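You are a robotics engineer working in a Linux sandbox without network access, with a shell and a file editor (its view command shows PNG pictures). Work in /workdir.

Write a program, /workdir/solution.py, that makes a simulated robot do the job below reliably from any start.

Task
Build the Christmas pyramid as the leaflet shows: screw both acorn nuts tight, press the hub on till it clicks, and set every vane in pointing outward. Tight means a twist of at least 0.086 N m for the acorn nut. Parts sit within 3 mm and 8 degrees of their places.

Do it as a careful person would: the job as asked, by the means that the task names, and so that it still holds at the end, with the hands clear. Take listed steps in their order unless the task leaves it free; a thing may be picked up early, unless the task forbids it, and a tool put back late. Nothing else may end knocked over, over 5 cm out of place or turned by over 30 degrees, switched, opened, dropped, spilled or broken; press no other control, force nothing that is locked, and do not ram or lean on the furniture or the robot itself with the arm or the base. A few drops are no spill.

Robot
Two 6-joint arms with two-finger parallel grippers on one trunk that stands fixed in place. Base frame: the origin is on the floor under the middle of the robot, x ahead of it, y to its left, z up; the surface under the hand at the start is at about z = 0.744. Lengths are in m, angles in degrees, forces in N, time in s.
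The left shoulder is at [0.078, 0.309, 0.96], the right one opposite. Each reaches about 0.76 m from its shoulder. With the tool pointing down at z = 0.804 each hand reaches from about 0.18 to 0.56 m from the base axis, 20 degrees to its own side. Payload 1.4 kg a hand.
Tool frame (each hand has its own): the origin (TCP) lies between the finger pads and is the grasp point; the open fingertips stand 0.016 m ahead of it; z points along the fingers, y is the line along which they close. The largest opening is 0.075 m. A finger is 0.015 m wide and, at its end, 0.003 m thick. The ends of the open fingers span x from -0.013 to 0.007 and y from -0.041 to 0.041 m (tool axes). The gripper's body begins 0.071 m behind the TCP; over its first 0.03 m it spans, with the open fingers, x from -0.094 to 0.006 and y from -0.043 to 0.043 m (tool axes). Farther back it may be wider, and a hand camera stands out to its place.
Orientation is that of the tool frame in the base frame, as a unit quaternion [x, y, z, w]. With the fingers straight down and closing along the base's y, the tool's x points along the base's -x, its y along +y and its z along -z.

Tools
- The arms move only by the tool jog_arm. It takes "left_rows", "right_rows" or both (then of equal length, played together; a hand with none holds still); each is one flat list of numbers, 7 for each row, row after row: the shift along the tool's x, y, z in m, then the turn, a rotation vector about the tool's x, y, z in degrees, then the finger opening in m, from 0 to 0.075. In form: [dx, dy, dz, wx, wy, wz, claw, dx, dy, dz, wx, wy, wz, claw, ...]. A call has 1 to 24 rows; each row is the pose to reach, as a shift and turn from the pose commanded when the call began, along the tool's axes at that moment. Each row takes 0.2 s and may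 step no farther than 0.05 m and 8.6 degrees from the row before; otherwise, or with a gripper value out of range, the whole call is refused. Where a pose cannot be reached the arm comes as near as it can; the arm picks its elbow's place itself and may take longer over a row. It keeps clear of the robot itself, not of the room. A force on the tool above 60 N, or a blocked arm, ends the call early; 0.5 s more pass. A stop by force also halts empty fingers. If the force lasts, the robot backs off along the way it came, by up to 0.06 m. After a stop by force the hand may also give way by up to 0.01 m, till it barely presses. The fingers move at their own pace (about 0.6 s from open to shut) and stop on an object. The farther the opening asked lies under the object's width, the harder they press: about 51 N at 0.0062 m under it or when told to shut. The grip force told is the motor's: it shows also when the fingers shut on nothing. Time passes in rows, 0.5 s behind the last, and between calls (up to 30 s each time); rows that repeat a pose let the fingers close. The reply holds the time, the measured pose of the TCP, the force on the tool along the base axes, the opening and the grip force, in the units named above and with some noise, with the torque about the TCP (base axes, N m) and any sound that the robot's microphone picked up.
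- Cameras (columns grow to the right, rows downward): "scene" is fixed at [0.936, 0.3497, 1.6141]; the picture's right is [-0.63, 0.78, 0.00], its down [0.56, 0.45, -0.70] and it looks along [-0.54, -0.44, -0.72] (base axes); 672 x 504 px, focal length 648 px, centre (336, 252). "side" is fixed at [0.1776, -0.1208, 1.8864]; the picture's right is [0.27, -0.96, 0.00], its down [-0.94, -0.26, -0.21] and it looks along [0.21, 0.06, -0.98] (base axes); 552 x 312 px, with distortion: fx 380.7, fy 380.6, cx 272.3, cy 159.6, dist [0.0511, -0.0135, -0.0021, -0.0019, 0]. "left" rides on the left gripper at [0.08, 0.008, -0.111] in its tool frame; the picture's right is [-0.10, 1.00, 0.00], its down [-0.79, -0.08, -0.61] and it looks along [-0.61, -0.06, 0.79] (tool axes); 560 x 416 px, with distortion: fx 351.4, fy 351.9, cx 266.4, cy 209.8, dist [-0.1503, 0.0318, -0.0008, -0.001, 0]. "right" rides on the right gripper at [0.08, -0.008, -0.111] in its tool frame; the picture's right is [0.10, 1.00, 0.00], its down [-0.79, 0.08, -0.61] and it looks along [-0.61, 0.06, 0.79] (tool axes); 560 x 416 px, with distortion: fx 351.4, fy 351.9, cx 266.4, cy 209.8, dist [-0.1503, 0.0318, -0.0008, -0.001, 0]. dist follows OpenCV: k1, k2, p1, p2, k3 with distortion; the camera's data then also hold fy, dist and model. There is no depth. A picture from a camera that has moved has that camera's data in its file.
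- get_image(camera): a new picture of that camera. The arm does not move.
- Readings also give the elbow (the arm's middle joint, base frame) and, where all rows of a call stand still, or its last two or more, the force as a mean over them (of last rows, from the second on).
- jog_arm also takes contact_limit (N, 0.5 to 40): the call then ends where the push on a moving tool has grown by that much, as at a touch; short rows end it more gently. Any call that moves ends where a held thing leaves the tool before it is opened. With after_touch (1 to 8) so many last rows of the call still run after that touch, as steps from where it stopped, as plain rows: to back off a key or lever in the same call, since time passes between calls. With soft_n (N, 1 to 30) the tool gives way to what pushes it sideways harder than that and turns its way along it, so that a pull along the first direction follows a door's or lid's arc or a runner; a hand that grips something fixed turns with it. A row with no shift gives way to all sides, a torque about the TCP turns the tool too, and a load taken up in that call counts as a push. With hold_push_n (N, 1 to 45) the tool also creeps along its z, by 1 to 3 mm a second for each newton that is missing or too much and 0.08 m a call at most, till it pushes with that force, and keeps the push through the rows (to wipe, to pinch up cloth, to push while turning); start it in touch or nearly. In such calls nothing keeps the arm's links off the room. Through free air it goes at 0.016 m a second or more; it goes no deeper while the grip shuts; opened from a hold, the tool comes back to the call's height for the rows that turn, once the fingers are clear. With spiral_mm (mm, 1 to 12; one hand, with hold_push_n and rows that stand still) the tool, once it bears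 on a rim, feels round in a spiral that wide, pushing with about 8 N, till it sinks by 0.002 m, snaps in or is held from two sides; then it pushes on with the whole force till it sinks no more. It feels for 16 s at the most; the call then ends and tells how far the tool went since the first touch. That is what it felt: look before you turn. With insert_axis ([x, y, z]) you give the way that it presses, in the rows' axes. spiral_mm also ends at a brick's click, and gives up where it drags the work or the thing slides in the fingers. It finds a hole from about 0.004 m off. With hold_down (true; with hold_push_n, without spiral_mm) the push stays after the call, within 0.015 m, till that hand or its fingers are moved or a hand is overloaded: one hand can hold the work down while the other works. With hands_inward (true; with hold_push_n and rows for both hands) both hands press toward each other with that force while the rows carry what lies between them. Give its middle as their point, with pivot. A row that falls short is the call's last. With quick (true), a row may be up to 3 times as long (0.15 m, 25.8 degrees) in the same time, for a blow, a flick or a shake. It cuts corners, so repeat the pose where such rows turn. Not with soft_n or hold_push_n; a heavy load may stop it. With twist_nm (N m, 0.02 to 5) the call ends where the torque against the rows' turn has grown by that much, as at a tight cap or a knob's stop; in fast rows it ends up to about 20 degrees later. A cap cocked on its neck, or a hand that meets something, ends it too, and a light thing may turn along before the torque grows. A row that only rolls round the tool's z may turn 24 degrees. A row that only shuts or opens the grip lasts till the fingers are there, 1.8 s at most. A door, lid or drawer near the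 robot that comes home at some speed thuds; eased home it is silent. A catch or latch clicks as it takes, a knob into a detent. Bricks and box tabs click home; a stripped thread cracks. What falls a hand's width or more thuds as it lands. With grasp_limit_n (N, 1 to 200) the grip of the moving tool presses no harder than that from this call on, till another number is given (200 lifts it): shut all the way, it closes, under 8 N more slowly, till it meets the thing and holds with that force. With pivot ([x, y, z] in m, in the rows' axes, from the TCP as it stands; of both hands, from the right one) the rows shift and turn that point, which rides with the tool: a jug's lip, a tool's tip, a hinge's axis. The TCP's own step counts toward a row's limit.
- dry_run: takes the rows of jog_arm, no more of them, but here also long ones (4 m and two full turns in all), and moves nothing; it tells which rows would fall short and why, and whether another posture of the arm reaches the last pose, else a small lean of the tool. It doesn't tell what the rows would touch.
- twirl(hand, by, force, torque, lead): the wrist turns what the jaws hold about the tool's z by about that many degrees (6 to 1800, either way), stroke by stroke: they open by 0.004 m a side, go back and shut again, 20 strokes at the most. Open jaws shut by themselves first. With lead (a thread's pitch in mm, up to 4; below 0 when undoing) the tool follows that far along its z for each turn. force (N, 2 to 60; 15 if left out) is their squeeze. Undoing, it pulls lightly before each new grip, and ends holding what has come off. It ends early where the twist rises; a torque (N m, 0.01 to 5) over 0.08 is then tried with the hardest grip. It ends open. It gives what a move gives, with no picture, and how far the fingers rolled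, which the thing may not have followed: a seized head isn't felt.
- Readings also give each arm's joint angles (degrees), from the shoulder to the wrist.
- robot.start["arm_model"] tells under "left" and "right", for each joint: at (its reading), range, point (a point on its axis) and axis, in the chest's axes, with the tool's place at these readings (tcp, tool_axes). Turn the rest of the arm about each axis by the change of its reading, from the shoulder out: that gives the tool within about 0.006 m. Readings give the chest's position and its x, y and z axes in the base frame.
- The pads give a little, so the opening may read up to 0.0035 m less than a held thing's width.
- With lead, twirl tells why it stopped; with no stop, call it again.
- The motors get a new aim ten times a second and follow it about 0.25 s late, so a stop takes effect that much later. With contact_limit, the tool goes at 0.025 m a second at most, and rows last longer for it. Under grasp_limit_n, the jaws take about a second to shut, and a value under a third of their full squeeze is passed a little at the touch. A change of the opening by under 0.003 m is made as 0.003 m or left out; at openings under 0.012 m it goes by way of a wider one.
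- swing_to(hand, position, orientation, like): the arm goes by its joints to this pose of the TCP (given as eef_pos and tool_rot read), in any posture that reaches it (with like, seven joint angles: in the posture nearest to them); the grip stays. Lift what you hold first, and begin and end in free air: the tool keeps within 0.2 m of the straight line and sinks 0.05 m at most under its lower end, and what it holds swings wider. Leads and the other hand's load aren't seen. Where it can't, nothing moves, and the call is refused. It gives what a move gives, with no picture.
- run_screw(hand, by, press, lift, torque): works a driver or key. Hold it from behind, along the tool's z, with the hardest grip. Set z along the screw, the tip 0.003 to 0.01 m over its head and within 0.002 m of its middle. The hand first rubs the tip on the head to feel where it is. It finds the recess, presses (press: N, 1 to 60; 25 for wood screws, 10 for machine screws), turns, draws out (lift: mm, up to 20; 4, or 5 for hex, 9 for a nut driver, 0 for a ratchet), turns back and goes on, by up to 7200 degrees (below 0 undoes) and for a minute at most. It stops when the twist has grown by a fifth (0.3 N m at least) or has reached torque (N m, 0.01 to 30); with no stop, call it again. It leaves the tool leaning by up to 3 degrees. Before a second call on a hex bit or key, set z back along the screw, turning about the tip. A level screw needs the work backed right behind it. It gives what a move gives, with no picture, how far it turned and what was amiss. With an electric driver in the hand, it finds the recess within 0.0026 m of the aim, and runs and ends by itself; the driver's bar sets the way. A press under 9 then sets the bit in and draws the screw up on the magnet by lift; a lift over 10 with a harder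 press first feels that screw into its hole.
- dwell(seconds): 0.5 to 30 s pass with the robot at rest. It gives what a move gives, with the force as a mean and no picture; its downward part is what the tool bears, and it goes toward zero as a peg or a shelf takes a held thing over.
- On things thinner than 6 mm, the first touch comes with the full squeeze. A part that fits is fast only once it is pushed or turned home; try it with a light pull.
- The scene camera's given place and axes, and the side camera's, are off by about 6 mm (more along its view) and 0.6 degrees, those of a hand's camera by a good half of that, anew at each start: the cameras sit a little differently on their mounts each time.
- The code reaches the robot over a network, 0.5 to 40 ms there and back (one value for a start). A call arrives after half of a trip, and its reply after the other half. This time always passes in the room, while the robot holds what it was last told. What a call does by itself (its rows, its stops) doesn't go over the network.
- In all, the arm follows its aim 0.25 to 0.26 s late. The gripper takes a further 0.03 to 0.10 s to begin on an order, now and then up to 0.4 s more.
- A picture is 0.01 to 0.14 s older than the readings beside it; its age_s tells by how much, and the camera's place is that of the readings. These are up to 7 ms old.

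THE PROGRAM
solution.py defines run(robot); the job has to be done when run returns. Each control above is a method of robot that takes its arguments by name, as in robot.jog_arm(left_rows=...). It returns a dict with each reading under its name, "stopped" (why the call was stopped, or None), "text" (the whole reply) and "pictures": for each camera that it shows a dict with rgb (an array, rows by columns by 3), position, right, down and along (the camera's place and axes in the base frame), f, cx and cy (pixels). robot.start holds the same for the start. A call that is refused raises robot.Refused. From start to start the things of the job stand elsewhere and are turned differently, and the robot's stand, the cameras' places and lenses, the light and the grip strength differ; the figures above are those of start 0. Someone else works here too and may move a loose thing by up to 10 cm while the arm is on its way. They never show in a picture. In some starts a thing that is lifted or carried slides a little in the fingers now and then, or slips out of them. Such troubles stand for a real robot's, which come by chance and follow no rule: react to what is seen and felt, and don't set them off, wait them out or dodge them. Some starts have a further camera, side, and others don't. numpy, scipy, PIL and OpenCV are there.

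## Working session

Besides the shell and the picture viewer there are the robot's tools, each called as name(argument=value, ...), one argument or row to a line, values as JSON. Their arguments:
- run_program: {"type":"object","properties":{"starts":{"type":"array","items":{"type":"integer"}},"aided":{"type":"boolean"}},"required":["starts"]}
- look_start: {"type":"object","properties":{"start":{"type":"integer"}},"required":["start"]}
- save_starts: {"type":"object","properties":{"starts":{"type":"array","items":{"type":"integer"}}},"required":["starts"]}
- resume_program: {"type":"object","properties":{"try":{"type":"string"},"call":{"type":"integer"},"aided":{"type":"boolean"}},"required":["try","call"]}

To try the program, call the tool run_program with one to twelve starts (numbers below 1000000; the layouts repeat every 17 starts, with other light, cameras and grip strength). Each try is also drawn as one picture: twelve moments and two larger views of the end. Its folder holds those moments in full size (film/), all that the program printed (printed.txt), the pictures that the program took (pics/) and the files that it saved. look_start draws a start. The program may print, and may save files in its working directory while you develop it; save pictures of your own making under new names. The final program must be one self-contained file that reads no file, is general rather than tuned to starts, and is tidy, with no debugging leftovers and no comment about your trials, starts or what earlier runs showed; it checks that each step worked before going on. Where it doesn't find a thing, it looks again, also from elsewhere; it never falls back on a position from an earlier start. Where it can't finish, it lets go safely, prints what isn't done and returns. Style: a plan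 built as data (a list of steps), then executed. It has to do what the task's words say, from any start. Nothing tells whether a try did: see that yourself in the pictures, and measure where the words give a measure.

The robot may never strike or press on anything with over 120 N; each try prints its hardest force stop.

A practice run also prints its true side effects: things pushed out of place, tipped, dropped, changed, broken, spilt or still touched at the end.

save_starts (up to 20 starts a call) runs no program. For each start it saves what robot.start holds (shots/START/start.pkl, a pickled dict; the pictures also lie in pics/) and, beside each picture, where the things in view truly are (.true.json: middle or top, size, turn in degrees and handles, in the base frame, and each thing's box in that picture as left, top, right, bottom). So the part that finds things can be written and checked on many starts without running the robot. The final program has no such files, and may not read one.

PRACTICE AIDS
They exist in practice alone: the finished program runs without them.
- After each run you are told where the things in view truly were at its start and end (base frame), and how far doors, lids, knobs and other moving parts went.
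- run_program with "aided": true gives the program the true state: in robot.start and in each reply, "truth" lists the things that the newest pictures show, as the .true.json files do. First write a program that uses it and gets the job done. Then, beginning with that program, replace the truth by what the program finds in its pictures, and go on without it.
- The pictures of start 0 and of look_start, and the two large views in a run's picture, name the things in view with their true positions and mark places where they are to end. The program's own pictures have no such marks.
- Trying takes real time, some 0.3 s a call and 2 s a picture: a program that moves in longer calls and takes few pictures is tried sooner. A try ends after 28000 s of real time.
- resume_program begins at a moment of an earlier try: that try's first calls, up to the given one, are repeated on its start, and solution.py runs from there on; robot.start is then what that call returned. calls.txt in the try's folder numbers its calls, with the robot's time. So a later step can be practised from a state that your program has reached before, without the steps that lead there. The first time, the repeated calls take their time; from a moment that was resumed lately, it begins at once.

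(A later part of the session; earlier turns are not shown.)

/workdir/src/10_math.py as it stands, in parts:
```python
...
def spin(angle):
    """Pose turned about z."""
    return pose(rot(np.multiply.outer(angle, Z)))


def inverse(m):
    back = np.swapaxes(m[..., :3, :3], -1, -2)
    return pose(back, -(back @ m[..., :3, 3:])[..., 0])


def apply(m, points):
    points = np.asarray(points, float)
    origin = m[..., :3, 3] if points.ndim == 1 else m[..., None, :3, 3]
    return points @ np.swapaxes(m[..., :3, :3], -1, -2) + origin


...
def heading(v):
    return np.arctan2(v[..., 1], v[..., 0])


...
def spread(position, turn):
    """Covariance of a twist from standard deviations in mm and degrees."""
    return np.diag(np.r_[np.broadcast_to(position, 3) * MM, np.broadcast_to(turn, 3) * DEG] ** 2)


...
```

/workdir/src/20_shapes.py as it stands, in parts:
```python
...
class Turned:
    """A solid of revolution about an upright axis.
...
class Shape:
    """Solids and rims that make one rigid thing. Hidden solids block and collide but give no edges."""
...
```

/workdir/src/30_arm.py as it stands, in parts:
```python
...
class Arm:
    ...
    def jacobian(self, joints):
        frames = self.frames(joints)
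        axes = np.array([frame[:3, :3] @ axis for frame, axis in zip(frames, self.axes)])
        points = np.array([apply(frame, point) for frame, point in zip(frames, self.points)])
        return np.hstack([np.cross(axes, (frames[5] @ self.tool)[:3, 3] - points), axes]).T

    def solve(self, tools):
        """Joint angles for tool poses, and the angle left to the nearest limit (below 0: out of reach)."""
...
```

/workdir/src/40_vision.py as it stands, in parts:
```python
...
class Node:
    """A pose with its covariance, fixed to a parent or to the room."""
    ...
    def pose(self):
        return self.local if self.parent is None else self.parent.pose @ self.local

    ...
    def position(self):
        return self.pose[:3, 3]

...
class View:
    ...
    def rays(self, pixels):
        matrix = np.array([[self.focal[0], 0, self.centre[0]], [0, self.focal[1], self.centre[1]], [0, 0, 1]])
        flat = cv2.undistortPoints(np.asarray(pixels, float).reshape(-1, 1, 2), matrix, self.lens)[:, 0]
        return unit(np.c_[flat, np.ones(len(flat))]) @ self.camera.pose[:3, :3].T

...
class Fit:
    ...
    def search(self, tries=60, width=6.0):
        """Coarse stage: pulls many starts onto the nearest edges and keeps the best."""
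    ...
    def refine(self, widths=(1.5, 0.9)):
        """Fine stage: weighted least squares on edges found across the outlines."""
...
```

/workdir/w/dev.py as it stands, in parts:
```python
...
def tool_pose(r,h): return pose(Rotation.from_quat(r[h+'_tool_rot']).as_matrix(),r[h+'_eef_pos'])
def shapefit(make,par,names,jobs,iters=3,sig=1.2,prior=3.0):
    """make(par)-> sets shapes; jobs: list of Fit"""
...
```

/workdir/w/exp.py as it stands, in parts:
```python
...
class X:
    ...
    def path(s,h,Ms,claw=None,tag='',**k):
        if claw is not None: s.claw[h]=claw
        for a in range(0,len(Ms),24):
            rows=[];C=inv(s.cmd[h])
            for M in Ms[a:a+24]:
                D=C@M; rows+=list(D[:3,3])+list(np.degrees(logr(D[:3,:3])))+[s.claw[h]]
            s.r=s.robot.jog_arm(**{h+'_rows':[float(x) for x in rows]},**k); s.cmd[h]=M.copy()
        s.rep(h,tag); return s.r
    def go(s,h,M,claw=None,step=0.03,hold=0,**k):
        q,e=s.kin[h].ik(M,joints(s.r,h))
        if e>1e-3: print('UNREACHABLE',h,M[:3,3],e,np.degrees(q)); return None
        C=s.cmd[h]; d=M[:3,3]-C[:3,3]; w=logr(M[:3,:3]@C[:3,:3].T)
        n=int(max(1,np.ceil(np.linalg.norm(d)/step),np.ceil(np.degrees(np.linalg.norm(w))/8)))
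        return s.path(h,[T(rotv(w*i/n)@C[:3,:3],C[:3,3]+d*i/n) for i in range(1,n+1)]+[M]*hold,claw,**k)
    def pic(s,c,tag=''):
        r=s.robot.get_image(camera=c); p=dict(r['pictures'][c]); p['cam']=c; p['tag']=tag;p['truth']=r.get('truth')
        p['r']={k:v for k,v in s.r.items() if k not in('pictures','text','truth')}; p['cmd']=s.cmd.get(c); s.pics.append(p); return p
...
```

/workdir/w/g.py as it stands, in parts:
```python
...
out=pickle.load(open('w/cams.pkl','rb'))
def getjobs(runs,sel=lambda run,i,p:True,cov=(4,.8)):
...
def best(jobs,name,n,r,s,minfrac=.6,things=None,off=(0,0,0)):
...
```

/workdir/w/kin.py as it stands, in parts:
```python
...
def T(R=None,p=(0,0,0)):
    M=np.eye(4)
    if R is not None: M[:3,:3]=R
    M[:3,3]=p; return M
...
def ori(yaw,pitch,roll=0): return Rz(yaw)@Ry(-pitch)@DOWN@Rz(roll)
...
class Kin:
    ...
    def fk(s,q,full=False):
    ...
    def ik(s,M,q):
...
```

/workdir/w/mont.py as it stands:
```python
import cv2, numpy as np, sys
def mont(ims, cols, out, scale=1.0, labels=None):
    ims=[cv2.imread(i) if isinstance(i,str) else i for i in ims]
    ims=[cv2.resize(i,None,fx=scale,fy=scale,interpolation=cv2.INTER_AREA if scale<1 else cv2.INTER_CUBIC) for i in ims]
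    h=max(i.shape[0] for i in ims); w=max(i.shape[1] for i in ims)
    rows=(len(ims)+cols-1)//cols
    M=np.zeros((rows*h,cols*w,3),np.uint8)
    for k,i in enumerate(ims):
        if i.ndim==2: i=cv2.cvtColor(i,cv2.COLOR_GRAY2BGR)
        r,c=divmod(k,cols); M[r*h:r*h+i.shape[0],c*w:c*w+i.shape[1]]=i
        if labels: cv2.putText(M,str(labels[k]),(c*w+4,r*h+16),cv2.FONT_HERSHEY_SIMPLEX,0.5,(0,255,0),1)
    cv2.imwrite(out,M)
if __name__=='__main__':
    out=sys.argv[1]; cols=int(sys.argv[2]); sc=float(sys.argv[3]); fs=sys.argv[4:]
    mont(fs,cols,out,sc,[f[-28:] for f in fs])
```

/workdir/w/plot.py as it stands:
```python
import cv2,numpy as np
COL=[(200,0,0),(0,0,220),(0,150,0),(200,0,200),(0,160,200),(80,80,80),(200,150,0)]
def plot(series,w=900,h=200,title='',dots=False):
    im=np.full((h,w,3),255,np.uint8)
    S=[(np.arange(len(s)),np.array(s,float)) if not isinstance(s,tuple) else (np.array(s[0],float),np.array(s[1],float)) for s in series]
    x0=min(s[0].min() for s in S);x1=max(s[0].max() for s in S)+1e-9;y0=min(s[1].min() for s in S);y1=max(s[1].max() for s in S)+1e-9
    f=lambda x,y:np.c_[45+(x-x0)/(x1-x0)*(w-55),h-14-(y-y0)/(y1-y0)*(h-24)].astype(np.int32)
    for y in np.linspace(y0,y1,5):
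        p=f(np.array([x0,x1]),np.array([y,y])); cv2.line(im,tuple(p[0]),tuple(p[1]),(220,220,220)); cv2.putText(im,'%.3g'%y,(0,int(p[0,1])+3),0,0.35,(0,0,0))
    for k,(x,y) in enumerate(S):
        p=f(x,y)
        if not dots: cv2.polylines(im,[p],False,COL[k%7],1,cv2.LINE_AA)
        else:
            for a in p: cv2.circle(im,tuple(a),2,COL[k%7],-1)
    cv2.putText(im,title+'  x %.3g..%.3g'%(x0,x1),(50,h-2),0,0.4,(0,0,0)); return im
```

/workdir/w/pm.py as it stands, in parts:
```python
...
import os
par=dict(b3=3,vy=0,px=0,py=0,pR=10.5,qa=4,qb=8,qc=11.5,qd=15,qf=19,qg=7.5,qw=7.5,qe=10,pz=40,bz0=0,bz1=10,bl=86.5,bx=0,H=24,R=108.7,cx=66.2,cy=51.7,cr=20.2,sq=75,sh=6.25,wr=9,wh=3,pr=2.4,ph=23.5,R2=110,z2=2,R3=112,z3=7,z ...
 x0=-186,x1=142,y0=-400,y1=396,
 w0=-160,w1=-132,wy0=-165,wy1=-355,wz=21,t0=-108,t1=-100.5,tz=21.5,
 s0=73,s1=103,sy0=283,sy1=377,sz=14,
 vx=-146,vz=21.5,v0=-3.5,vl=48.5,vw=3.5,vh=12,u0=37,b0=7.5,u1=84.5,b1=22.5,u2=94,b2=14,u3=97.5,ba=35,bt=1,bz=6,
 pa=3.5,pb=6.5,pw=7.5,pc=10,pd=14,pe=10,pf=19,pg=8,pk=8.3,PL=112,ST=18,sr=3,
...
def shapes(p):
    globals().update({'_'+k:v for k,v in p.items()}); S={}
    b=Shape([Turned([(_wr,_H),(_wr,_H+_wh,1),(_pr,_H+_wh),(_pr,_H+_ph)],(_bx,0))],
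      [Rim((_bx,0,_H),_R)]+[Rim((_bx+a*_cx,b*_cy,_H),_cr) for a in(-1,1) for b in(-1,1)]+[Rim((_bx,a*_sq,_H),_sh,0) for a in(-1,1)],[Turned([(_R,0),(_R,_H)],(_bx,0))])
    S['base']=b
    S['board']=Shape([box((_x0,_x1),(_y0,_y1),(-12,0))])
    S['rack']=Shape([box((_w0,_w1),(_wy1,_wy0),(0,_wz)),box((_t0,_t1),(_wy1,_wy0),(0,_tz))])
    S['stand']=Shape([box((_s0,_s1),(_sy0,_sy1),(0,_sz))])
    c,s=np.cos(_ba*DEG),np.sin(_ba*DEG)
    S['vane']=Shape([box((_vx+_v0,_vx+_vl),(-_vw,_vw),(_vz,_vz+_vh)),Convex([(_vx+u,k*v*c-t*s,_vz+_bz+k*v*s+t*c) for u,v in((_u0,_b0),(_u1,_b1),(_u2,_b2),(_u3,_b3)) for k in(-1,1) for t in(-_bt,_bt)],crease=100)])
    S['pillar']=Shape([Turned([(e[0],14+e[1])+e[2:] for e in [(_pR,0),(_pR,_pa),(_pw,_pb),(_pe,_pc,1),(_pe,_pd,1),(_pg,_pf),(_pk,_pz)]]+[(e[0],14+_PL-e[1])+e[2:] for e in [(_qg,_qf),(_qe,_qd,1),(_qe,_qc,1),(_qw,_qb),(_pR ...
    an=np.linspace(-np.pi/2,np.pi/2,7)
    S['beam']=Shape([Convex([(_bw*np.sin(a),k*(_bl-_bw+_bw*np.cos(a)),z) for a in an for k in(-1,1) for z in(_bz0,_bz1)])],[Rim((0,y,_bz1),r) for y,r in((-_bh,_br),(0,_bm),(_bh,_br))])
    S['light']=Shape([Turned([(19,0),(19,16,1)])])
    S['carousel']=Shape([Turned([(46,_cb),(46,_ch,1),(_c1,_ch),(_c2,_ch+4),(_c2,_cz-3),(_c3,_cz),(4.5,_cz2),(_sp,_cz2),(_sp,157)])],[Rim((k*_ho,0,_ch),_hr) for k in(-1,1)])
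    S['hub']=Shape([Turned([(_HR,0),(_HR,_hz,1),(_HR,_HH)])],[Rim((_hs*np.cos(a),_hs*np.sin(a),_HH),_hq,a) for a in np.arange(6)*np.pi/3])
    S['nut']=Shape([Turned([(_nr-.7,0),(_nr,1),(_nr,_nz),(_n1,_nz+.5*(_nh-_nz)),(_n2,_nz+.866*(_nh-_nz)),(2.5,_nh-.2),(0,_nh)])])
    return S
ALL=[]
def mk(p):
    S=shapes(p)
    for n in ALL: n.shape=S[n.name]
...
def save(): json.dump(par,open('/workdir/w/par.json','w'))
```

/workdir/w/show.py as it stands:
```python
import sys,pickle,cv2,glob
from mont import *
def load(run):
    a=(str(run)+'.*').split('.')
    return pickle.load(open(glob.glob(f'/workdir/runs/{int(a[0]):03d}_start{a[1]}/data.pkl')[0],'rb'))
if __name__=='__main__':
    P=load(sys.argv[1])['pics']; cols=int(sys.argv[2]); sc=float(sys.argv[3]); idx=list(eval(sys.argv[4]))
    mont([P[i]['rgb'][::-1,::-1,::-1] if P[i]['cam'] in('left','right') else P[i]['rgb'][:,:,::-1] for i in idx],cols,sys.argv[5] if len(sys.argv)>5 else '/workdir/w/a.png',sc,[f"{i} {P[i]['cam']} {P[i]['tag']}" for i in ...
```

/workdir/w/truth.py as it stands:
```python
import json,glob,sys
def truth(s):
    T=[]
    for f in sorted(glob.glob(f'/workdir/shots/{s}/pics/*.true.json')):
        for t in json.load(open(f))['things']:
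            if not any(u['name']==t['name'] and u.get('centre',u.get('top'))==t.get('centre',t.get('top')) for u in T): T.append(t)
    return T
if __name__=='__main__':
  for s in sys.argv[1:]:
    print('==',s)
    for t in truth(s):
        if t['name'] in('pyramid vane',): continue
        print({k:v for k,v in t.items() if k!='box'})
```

View /workdir/w/a.png

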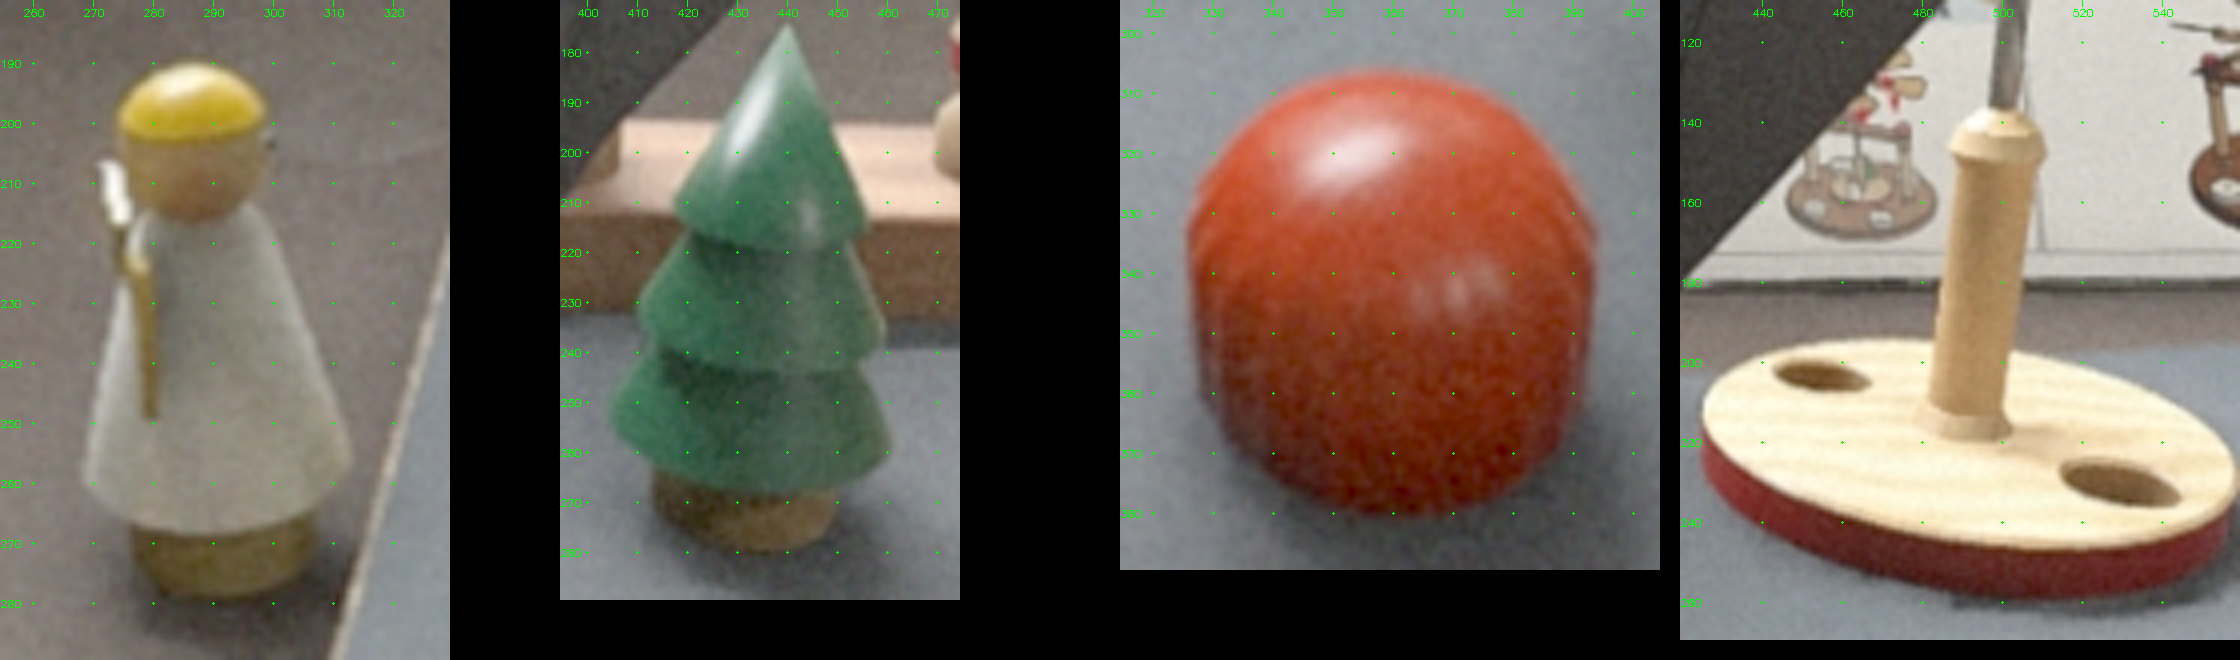

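```bash
cd /workdir && python3 - <<'EOF'
s=open('w/pm.py').read()
s=s.replace("par=dict(b3=3,","par=dict(fr=9,az=9,ar=12.5,az2=35,ar2=5,hd=6.5,hc=41.3,e0=9,e1=20,e2=31,f0=13,f1=11,f2=8.5,g0=8.5,g1=6,eh=49,nr0=11.5,cR=46,lr=19,lh=16,cz1=53,b3=3,")
s=s.replace("    return S\n","""    S['nut']=Shape([Turned([(_nr0,0),(_nr,_nz),(_n1,_nz+.4*(_nh-_nz)),(_n2,_nz+.8*(_nh-_nz)),(2.5,_nh-.4),(0,_nh)])])
    S['angel']=Shape([Turned([(_fr,0),(_fr,_az),(_ar,_az,1),(_ar2,_az2)]+[(_hd*np.cos(a*DEG),_hc+_hd*np.sin(a*DEG)) for a in(-55,-20,10,40,70,90)])])
    S['spruce']=Shape([Turned([(_fr,0),(_fr,_e0),(_f0,_e0,1),(_g0,_e1),(_f1,_e1,1),(_g1,_e2),(_f2,_e2,1),(.3,_eh)])])
    S['light']=Shape([Turned([(_lr,0),(_lr,_lh,1)])])
    S['carousel']=Shape([Turned([(_cR,_cb),(_cR,_ch,1),(_c1,_ch),(_c2,_ch+3),(_c2,_cz1),(_c3,_cz),(4.5,_cz2),(_sp,_cz2),(_sp,157)])],[Rim((k*_ho,0,_ch),_hr) for k in(-1,1)])
    return S
""")
open('w/pm.py','w').write(s)
EOF
cat > w/t10.py <<'EOF'
from g import *
par.update(pa=4,pb=8,pw=7.8,pc=12,pd=15.5,pe=9.8,pf=20,pg=7.8,qa=4,qb=8,qw=7.8)
jobs=getjobs(['5.5'],lambda r,i,p:i in(27,29,30,31,32,33,34,35,36,37,38,39,40,42,44),cov=(3,.5))
K=jobs[0].K; V={}
for F in jobs:
    v=F.views[0]; v.camera.local=out[F.key][4]; F.priors=[v.camera.local]; F.search(30,3).refine(); v._nearest=None; V[F.key[1]]=v; v.blockers=[b for b in F.blockers if b not in F.things]
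W=jobs[-1].things
def onz(i,u,v,z):
    d=V[i].rays([559-u,415-v])[0];c=V[i].camera.position; p=c+d*(K.position[2]+z/1000-c[2])/d[2]; p[2]=K.position[2]; return p
N=[]
def add(n,p,yaw=0,sy=0): N.append(Node(pose(rot(Z*yaw*DEG),p),spread([4,4,0],[0,0,sy]),name=n)); ALL.append(N[-1])
add('angel',[.424,.4,K.position[2]-.012]);add('spruce',[.412,.326,K.position[2]]);add('nut',onz(31,228/1.15,331/1.15,11));add('nut',onz(31,42/1.15,347/1.15,11));add('hub',onz(31,339/1.15,263/1.15,18),0,30)
add('carousel',onz(42,(1085-644)/1.15,(1200-956)/1.15,10),30,30)
mk(par)
for n in N:
    F=Fit([V[i] for i in V if i>33 or n.name!='carousel'],[n],[n],W+N).search(100,5).refine(); print(n.name,F.quality,apply(inverse(K.pose),n.position)*1000)
for v in V.values(): v._nearest=None
J1=Fit(list(V.values()),W+N[:-1],N[:-1]+[v.camera for v in V.values()],W+N)
J2=Fit([V[i] for i in V if i>33],N[-1:],N[-1:],W+N)
nm='fr az ar az2 ar2 hd hc e0 e1 e2 f0 f1 f2 g0 g1 eh nr0 nr nz n1 n2 nh HR HH hz hs hq lr lh cR cb ch c1 c2 cz1 c3 cz cz2 sp ho hr'.split()
shapefit(mk,par,nm,[J1,J2],4,1.8);shapefit(mk,par,nm,[J1,J2],3,1.); save()
ims=[]
for F in jobs: F.things=N; F.blockers=W+N
for n,k,r in(('angel',3,32),('spruce',2,32),('nut',3,20),('hub',4,36),('carousel',3,80)): ims+=best(jobs[:13] if n!='carousel' else jobs[6:],n,k,r,380,.5)[0]
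mont(ims,5,'w/a.png')
EOF
time python3 w/t10.py
```

```text
angel 0.7088333794525592 [ 42.01 416.28 -12.  ]
spruce 0.6601276334893942 [ 29.5  342.12   0.  ]
nut 0.41923692541723623 [-62.36 280.01   0.  ]
nut 0.4864596042139319 [-33.32 374.82   0.  ]
hub 0.4361858208226694 [-52.63 218.07   0.  ]
carousel 0.7516231902360796 [ 77.63 198.97   0.  ]
fr=8.95(0.10,+0.01) az=8.86(0.23,-0.02) ar=12.25(0.12,-0.01) az2=33.75(0.94,-0.03) ar2=5.70(0.35,+0.01) hd=6.83(0.10,+0.02) hc=41.23(0.22,-0.03) e0=9.10(0.14,-0.02) e1=20.36(0.14,-0.00) e2=31.68(0.13,-0.02) f0=13.25(0.07,-0.00) f1=11.32(0.08,+0.01) f2=8.98(0.07,-0.00) g0=7.28(0.41,+0.00) g1=5.72(0.35,-0.00) eh=48.69(0.27,-0.01) nr0=11.03(0.07,-0.01) nr=11.73(0.06,+0.03) nz=10.34(0.26,-0.13) n1=9.64(0.21,-0.20) n2=4.34(0.72,-0.82) nh=20.99(0.70,+0.77) HR=26.70(0.05,+0.04) HH=16.00(0.13,-0.17) hz=15.24(0.14,+0.03) hs=18.77(0.07,+0.07) hq=3.83(0.05,-0.03) lr=18.69(0.04,-0.00) lh=15.88(0.13,-0.00) cR=46.04(0.06,+0.00) cb=0.00(0.14,-0.03) ch=9.49(0.10,-0.04) c1=10.67(0.68,+0.47) c2=6.39(0.07,+0.00) cz1=52.61(2.64,+0.68) c3=6.95(0.23,+0.19) cz=58.34(0.36,+0.32) cz2=58.96(0.36,-0.26) sp=2.22(0.05,-0.01) ho=31.06(0.12,+0.01) hr=9.22(0.09,-0.01) q 0.784
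fr=8.94(0.10,-0.03) az=9.24(0.23,+0.03) ar=12.66(0.12,+0.03) az2=34.26(0.79,+0.41) ar2=5.90(0.32,-0.05) hd=6.89(0.11,+0.01) hc=41.36(0.23,-0.01) e0=9.05(0.14,+0.01) e1=20.32(0.14,+0.01) e2=31.52(0.13,+0.00) f0=13.28(0.08,+0.00) f1=11.36(0.08,+0.02) f2=8.98(0.08,-0.00) g0=6.89(0.47,-0.06) g1=5.86(0.37,-0.03) eh=48.86(0.28,+0.02) nr0=11.22(0.07,+0.01) nr=11.71(0.07,+0.01) nz=10.25(0.27,-0.05) n1=9.67(0.22,-0.17) n2=4.80(0.74,-0.53) nh=20.54(0.73,+0.55) HR=26.86(0.05,-0.00) HH=15.61(0.14,+0.00) hz=14.87(0.15,-0.02) hs=18.77(0.09,-0.00) hq=3.81(0.06,-0.01) lr=18.86(0.04,+0.03) lh=15.85(0.13,-0.02) cR=46.15(0.06,+0.00) cb=0.04(0.14,+0.00) ch=9.34(0.10,+0.01) c1=10.18(0.72,+0.07) c2=6.43(0.07,+0.01) cz1=54.10(1.79,+0.31) c3=7.30(0.24,+0.06) cz=58.57(0.27,-0.03) cz2=58.03(3.00,+0.00) sp=2.39(0.05,-0.00) ho=31.07(0.13,-0.01) hr=9.26(0.09,-0.01) q 0.788
real	0m33.077s
user	0m37.031s
sys	0m0.259s
```

View /workdir/w/a.png

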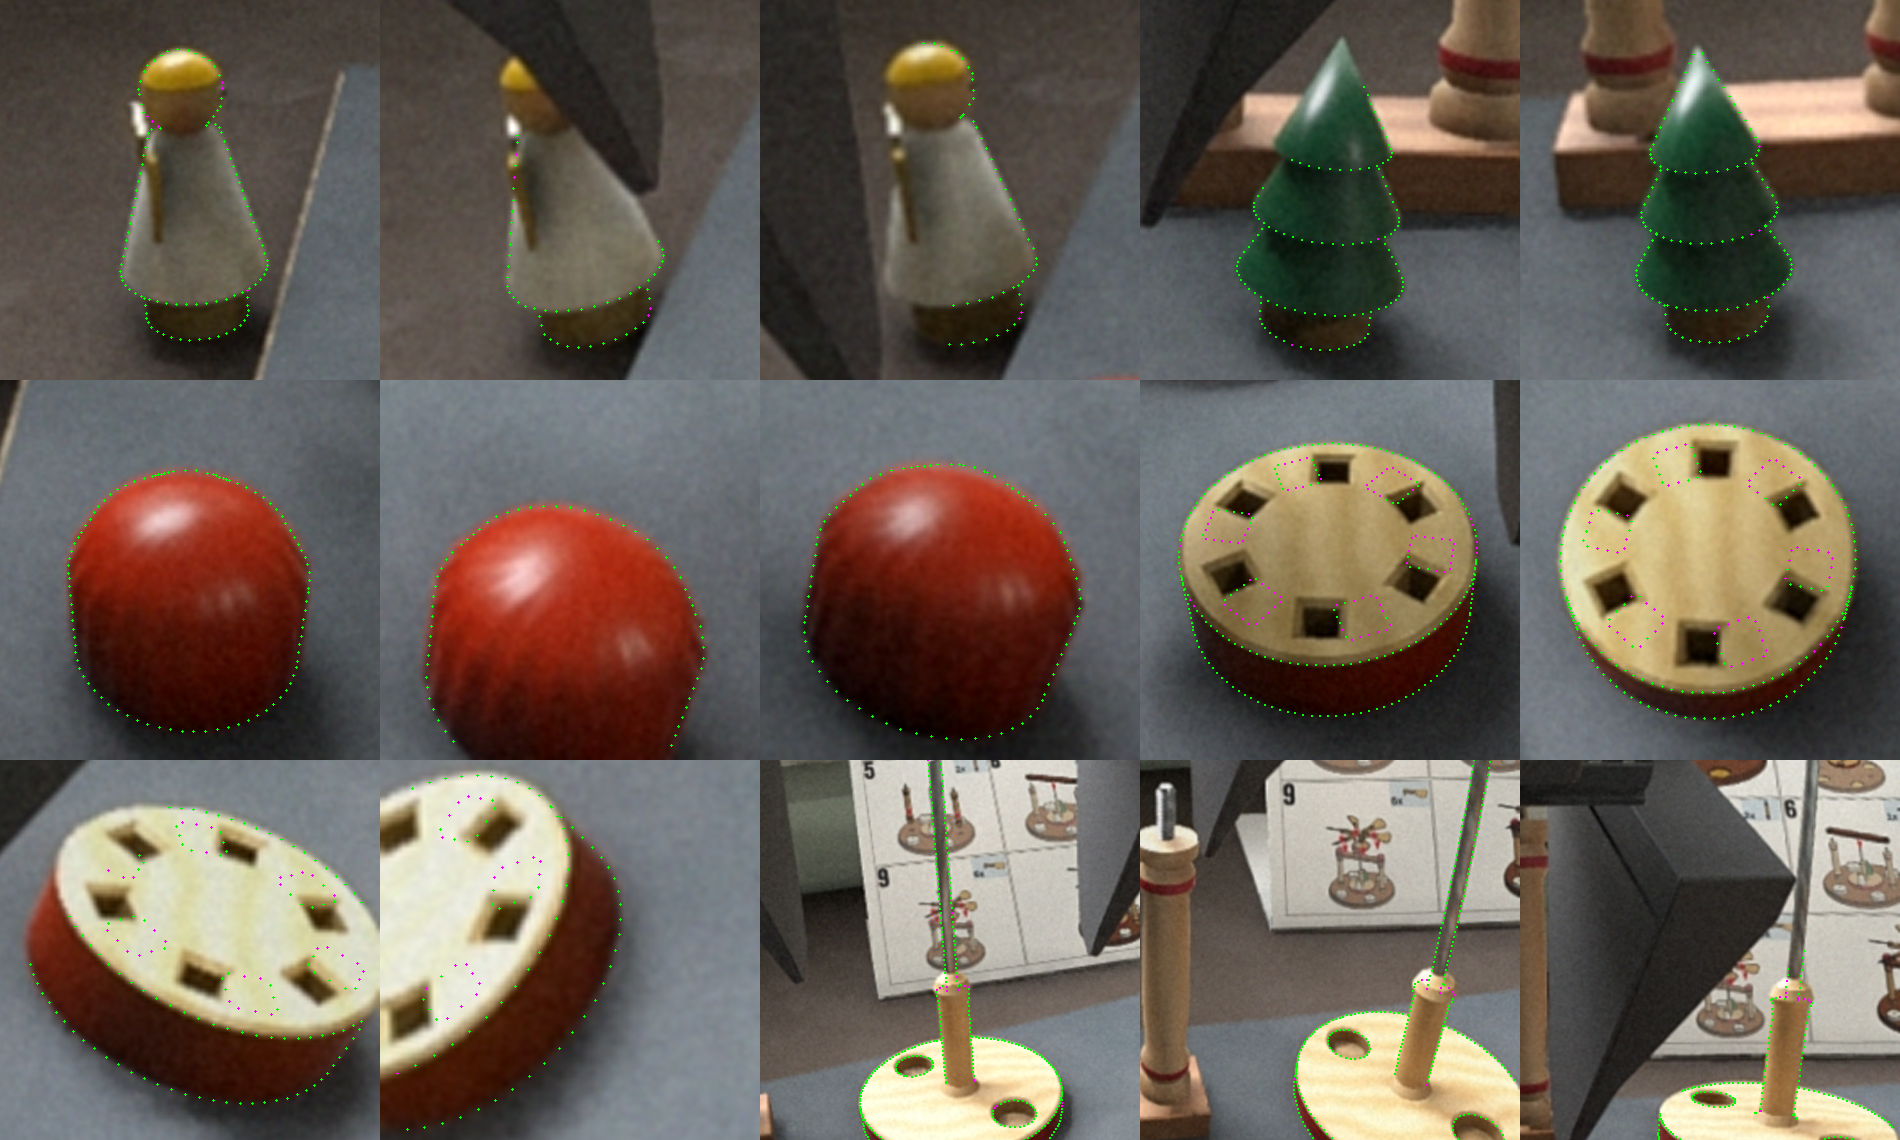

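```bash
cd /workdir && python3 w/show.py 8.22 4 0.9 "[74,76,78,80,82,84,86,75]" w/b.png; python3 - <<'EOF'
s=open('/workdir/w/pm.py').read()
s=s.replace("[Rim((_hs*np.cos(a),_hs*np.sin(a),_HH),_hq,a) for a in","[Rim((_hs*np.cos(a),_hs*np.sin(a),_HH-_hdz),_hq,a) for a in").replace("par=dict(fr=9,","par=dict(hdz=1.2,fr=9,").replace("(_HR,_HH)])","(_HR-.8,_HH)])")
open('/workdir/w/pm.py','w').write(s)
s=open('/workdir/w/t10.py').read()
s=s.replace("263/1.15,18),0,30)","263/1.15,18),HY,4)").replace("jobs=getjobs","HY=float(sys.argv[1]); par.update(hs=19,hq=3.3,HH=16,hz=15,c1=8,cz1=54,cz=56,cz2=60,c3=7.8)\njobs=getjobs",1).replace("print(n.name,F.quality,","print(n.name,heading(n.pose[:3,0])/DEG,F.quality,")
s=s.replace("c1 c2 cz1 c3 cz cz2 sp","c2 c3 hdz sp")
s=s.replace("for n in N:\n","for n in N:\n    if n.name=='hub':\n        L0=n.local; R=[]\n        for a in range(0,60,8):\n            n.local=L0@spin(a*DEG); R.append((Fit(list(V.values()),[n],[n],W+N).search(30,5).refine().quality,n.local))\n        n.local=max(R,key=lambda r:r[0])[1]\n",1)
open('/workdir/w/t10.py','w').write(s)
EOF
python3 w/t10.py 0 | tail -3
```

```text
carousel 28.832382455411917 0.7785194399930526 [ 78.35 198.57   0.  ]
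fr=8.97(0.10,+0.01) az=8.85(0.23,-0.01) ar=12.25(0.12,-0.01) az2=34.19(0.96,+0.18) ar2=5.57(0.35,-0.07) hd=6.83(0.10,-0.03) hc=41.22(0.22,+0.01) e0=9.10(0.14,+0.00) e1=20.35(0.14,+0.01) e2=31.66(0.13,+0.00) f0=13.26(0.07,-0.00) f1=11.32(0.08,-0.01) f2=8.98(0.07,+0.00) g0=7.19(0.41,-0.01) g1=5.73(0.35,+0.01) eh=48.67(0.27,+0.01) nr0=11.06(0.07,-0.00) nr=11.70(0.06,+0.01) nz=10.38(0.25,-0.02) n1=9.85(0.17,+0.05) n2=5.15(0.47,+0.08) nh=20.16(0.43,-0.17) HR=26.84(0.04,-0.00) HH=16.29(0.19,+0.01) hz=15.43(0.13,+0.01) hs=19.00(3.00,+0.00) hq=3.30(3.00,+0.00) lr=18.69(0.04,-0.00) lh=15.90(0.13,+0.00) cR=46.06(0.06,+0.00) cb=-0.10(0.14,-0.02) ch=9.41(0.10,-0.01) c2=6.40(0.07,-0.00) c3=6.89(0.22,-0.04) hdz=1.20(3.00,+0.00) sp=2.24(0.05,-0.00) ho=31.07(0.12,+0.01) hr=9.23(0.09,-0.00) q 0.791
fr=8.94(0.10,-0.00) az=9.25(0.23,+0.05) ar=12.67(0.12,+0.04) az2=34.17(0.84,+0.18) ar2=5.93(0.32,+0.02) hd=6.90(0.11,+0.01) hc=41.37(0.23,+0.01) e0=9.04(0.14,-0.00) e1=20.32(0.14,+0.00) e2=31.52(0.13,-0.00) f0=13.27(0.07,-0.00) f1=11.35(0.08,+0.01) f2=8.98(0.08,+0.00) g0=6.88(0.50,+0.05) g1=5.90(0.36,+0.04) eh=48.84(0.28,-0.01) nr0=11.23(0.07,+0.00) nr=11.70(0.06,-0.01) nz=10.29(0.26,+0.07) n1=9.87(0.17,+0.24) n2=5.50(0.39,+0.60) nh=19.82(0.36,-0.83) HR=26.99(0.04,+0.00) HH=16.10(0.17,+0.02) hz=15.01(0.13,+0.02) hs=19.00(3.00,+0.00) hq=3.30(3.00,+0.00) lr=18.86(0.04,+0.03) lh=15.88(0.13,-0.04) cR=46.16(0.06,+0.00) cb=0.01(0.14,-0.05) ch=9.31(0.10,-0.05) c2=6.44(0.07,-0.00) c3=6.69(0.26,-0.11) hdz=1.20(3.00,+0.00) sp=2.40(0.05,+0.01) ho=31.08(0.13,+0.00) hr=9.26(0.09,+0.00) q 0.795
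```

View /workdir/w/b.png

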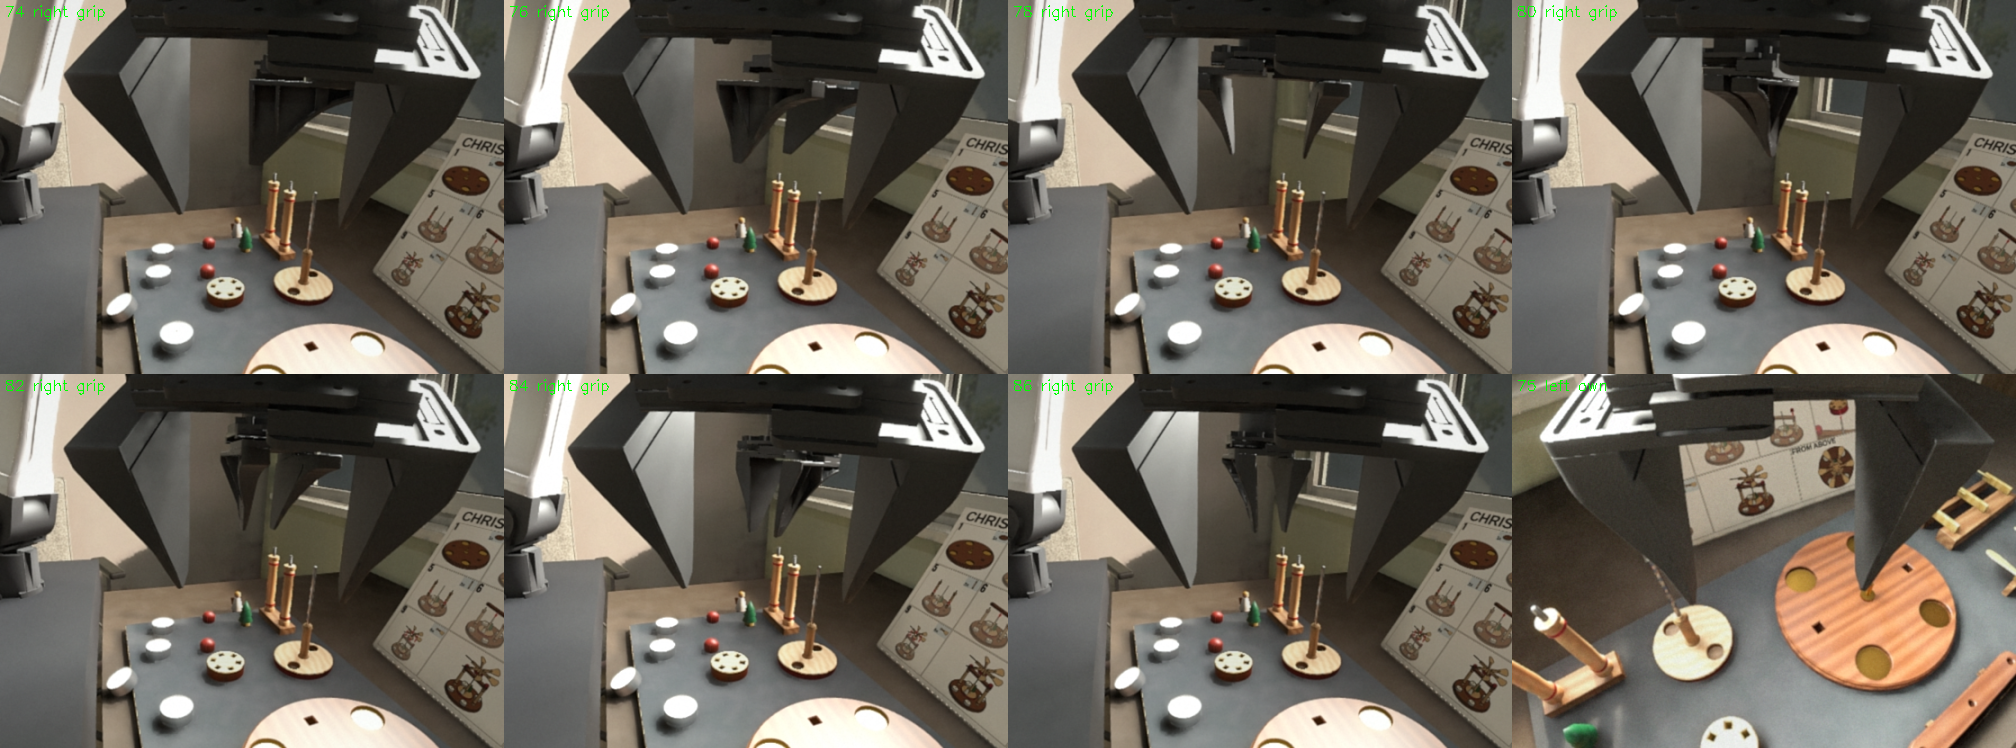

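```bash
cd /workdir && cat > w/t11.py <<'EOF'
from dev import *
D=pickle.load(open('w/cal.pkl','rb'))
ims=[];S=[[] for k in range(6)]
for run,h,st,rows in D[:6]:
    A=Arm(st,h)
    tau=np.array([A.jacobian(r['q']).T@np.r_[r['F'],r['M']] for r in rows]); e=np.array([r['qc']-r['q'] for r in rows])
    o=[]
    for k in range(6):
        c=np.polyfit(e[:,k],tau[:,k],1); o.append('%.1f %+.2f (%.3f)'%(c[0],c[1],np.std(tau[:,k]-np.polyval(c,e[:,k])))); S[k].append((e[:,k]/DEG,tau[:,k]))
    print(run,h,' | '.join(o))
L=load('7.5')['log']; st=pickle.load(open('shots/5/start.pkl','rb')); A={h:Arm(st,h) for h in HANDS}
qc=np.array([A[h].solve(C)[0] for h,C,r in L]);q=np.array([A[h].solve(tool_pose(r,h))[0] for h,C,r in L]); print(len(L))
m=np.median(qc,0)
mont([plot(S[k],330,200,f'j{k}',True) for k in range(6)],6,'w/b.png')
mont([plot([np.clip((qc-m)[:,k]/DEG,-3,3),np.clip((q-m)[:,k]/DEG,-3,3)],990,200,f'j{k}') for k in range(6)],2,'w/c.png')
cv2.imwrite('w/a.png',np.vstack([cv2.imread('w/b.png'),cv2.imread('w/c.png')]))
EOF
python3 w/t11.py; head -c 1500 runs/007_start5/calls.txt; ls runs/007_start5
```

```text
8.22 left -15.5 +0.01 (0.151) | 9.2 +0.03 (0.149) | -32.4 -0.00 (0.266) | 12.3 +0.02 (0.261) | -3.4 -0.02 (0.096) | -2.7 +0.00 (0.036)
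8.22 right -17.6 +0.03 (0.163) | -0.8 +0.07 (0.166) | -29.8 -0.01 (0.239) | 11.4 +0.02 (0.206) | 2.4 -0.01 (0.089) | -1.1 -0.00 (0.036)
8.6 left -16.9 +0.08 (0.210) | 8.1 +0.00 (0.232) | -19.5 +0.06 (0.475) | 2.4 +0.00 (0.390) | -1.8 -0.01 (0.086) | -3.0 +0.00 (0.051)
8.6 right -2.1 -0.01 (0.224) | 10.6 +0.10 (0.227) | -33.0 +0.07 (0.406) | 20.7 +0.03 (0.388) | -3.1 +0.01 (0.095) | -2.7 -0.01 (0.038)
8.9 left -21.3 +0.07 (0.229) | 14.0 +0.14 (0.202) | -32.1 -0.08 (0.356) | 29.5 -0.04 (0.368) | 2.3 -0.04 (0.100) | -3.5 +0.01 (0.045)
8.9 right -10.5 +0.01 (0.145) | 6.1 +0.03 (0.224) | -28.1 -0.03 (0.386) | 15.0 -0.03 (0.330) | 0.8 +0.00 (0.066) | -1.5 -0.01 (0.039)
165
1 1.8 s jog_arm
2 3.5 s jog_arm
3 5.0 s dwell
4 6.6 s dwell
5 8.1 s dwell
6 8.8 s jog_arm
7 9.6 s jog_arm
8 10.3 s jog_arm
9 11.0 s jog_arm
10 11.8 s jog_arm
11 12.5 s jog_arm
12 13.2 s jog_arm
13 14.0 s jog_arm
14 14.7 s jog_arm
15 15.4 s jog_arm
16 16.1 s jog_arm
17 16.9 s jog_arm
18 17.6 s jog_arm
19 18.4 s jog_arm
20 19.1 s jog_arm
21 19.8 s jog_arm
22 20.6 s jog_arm
23 21.3 s jog_arm
24 22.1 s jog_arm
25 22.9 s jog_arm
26 23.6 s jog_arm
27 24.3 s jog_arm
28 25.0 s jog_arm
29 25.8 s jog_arm
30 26.5 s jog_arm
31 27.2 s jog_arm
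32 28.0 s jog_arm
33 28.7 s jog_arm
34 29.4 s jog_arm
35 30.2 s jog_arm
36 30.9 s jog_arm
37 31.6 s jog_arm
38 32.4 s jog_arm
39 33.1 s jog_arm
40 33.8 s jog_arm
41 34.5 s jog_arm
42 35.3 s jog_arm
43 36.0 s jog_arm
44 36.8 s jog_arm
45 37.5 s jog_arm
46 38.2 s jog_arm
47 38.9 s jog_arm
48 39.7 s jog_arm
49 40.4 s jog_arm
50 41.1 s jog_arm
51 41.9 s jog_arm
52 42.6 s jog_arm
53 43.3 s jog_arm
54 44.2 s jog_arm
55 44.9 s jog_arm
56 45.6 s jog_arm
57 46.3 s jog_arm
58 47.1 s jog_arm
59 47.8 s jog_arm
60 48.6 s jog_arm
61 49.4 s jog_arm
62 50.1 s jog_arm
63 50.8 s jog_arm
64 51.6 s jog_arm
65 52.3 s jog_arm
66 53.1 s jog_arm
67 53.9 s jog_arm
68 54.6 s jog_arm
69 55.9 s jog_arm
70 57.3 s jog_arm
71 58.2 s jog_arm
72 59.7 s jog_arm
73 60.9 s jog_arm
74 62.6 s jog_arm
75 64.5 s jog_arm
76 65.7 s jog_arm
77 66.8 s jog_arm
78 68.3 s jog_arm
79 69.7 s jog_arm
80 71.0 s jog_arm
81 72.5 s jog_arm
82 73.7 s jog_arm
83 75.4 s jog_arm
84 78.1 s jog_arm
85 79.7 s calls.txt
data.pkl
film
film.png
pics
printed.txt
solution.py
```

View /workdir/w/a.png

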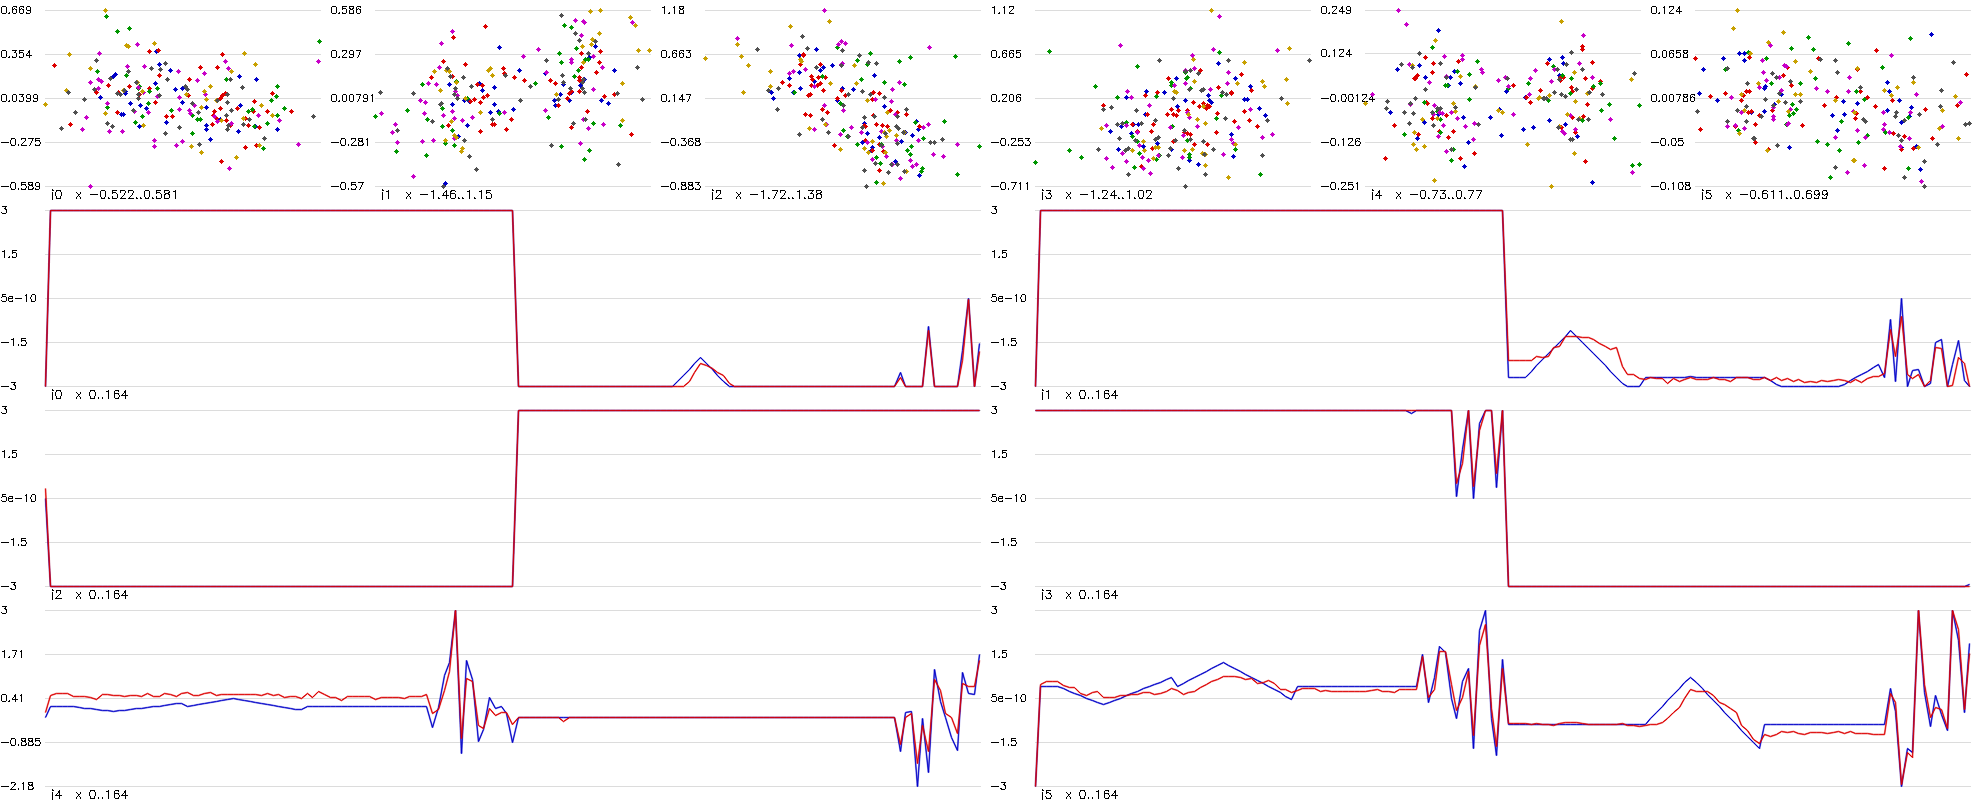

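```bash
cd /workdir && cat > solution.py <<'EOF'
import sys; sys.path.insert(0,'/workdir/w')
from exp import *
def run(robot):
    sys.stdout=open('log.txt','w')
    x=X(robot); rng=np.random.default_rng(2)
    h='right'; k=x.kin[h]
    M0=T(ori(20,10,20),[0.40,-0.18,0.93]); x.go(h,M0); q0=k.ik(M0,k.at)[0]
    sg=np.array([1,1,-1,1,1,1])
    def do(vals,tag): x.path(h,[k.fk(q0+np.radians(v)*sg) for v in vals],tag=tag)
    do([-1,-2,-2],'a')
    for v in np.arange(-2,2.01,0.1): do([v],'ramp')
    for v in np.arange(2,-2.01,-0.1): do([v],'ramp')
    for step in(0.3,0.6,1.0):
        for v in list(np.arange(-3,3.01,step))+list(np.arange(3,-3.01,-step)): do([v],'step')
    for n in(1,3,8):
        for i in range(8):
            t=rng.uniform(-.5,.5); do([t-3]*2+list(t-3+3*np.arange(1,n+1)/n),'rep%d'%n)
    for i in range(12):
        t=rng.uniform(-.5,.5); do([t+a*(-1)**j for j,a in enumerate(np.linspace(1.6,0,10))],'dither')
    r=robot.swing_to(hand=h,position=[0.40,-0.18,0.93],orientation=[float(v) for v in Rot.from_matrix(M0[:3,:3]).as_quat()]); print(r['text'])
    x.cmd[h]=M0
    x.go('left',T(ori(-30,0,0),[0.34,0.10,1.0]),claw=0.03)
    x.go('right',T(ori(60,50),[0.26,-0.03,1.03]))
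    for r,w in((0,.0),(20,.075),(90,.03),(110,0.0),(-90,0.03),(-90,0.075),(-45,0.075)):
        x.go('left',T(ori(-30,0,r),[0.34,0.10,1.0]),claw=w,hold=2); x.pic('right','grip'); x.pic('left','own')
    x.go('right',T(ori(60,65),[0.20,-0.10,1.16]))
    for r,w in((-45,.075),(0,.075),(45,.075),(90,.075),(90,0)):
        x.go('left',T(ori(-30,0,r),[0.36,0.16,0.96]),claw=w,hold=2); x.pic('right','body'); x.pic('scene','body')
    x.save(); sys.stdout.flush()
EOF
```

```text
(no output)
```

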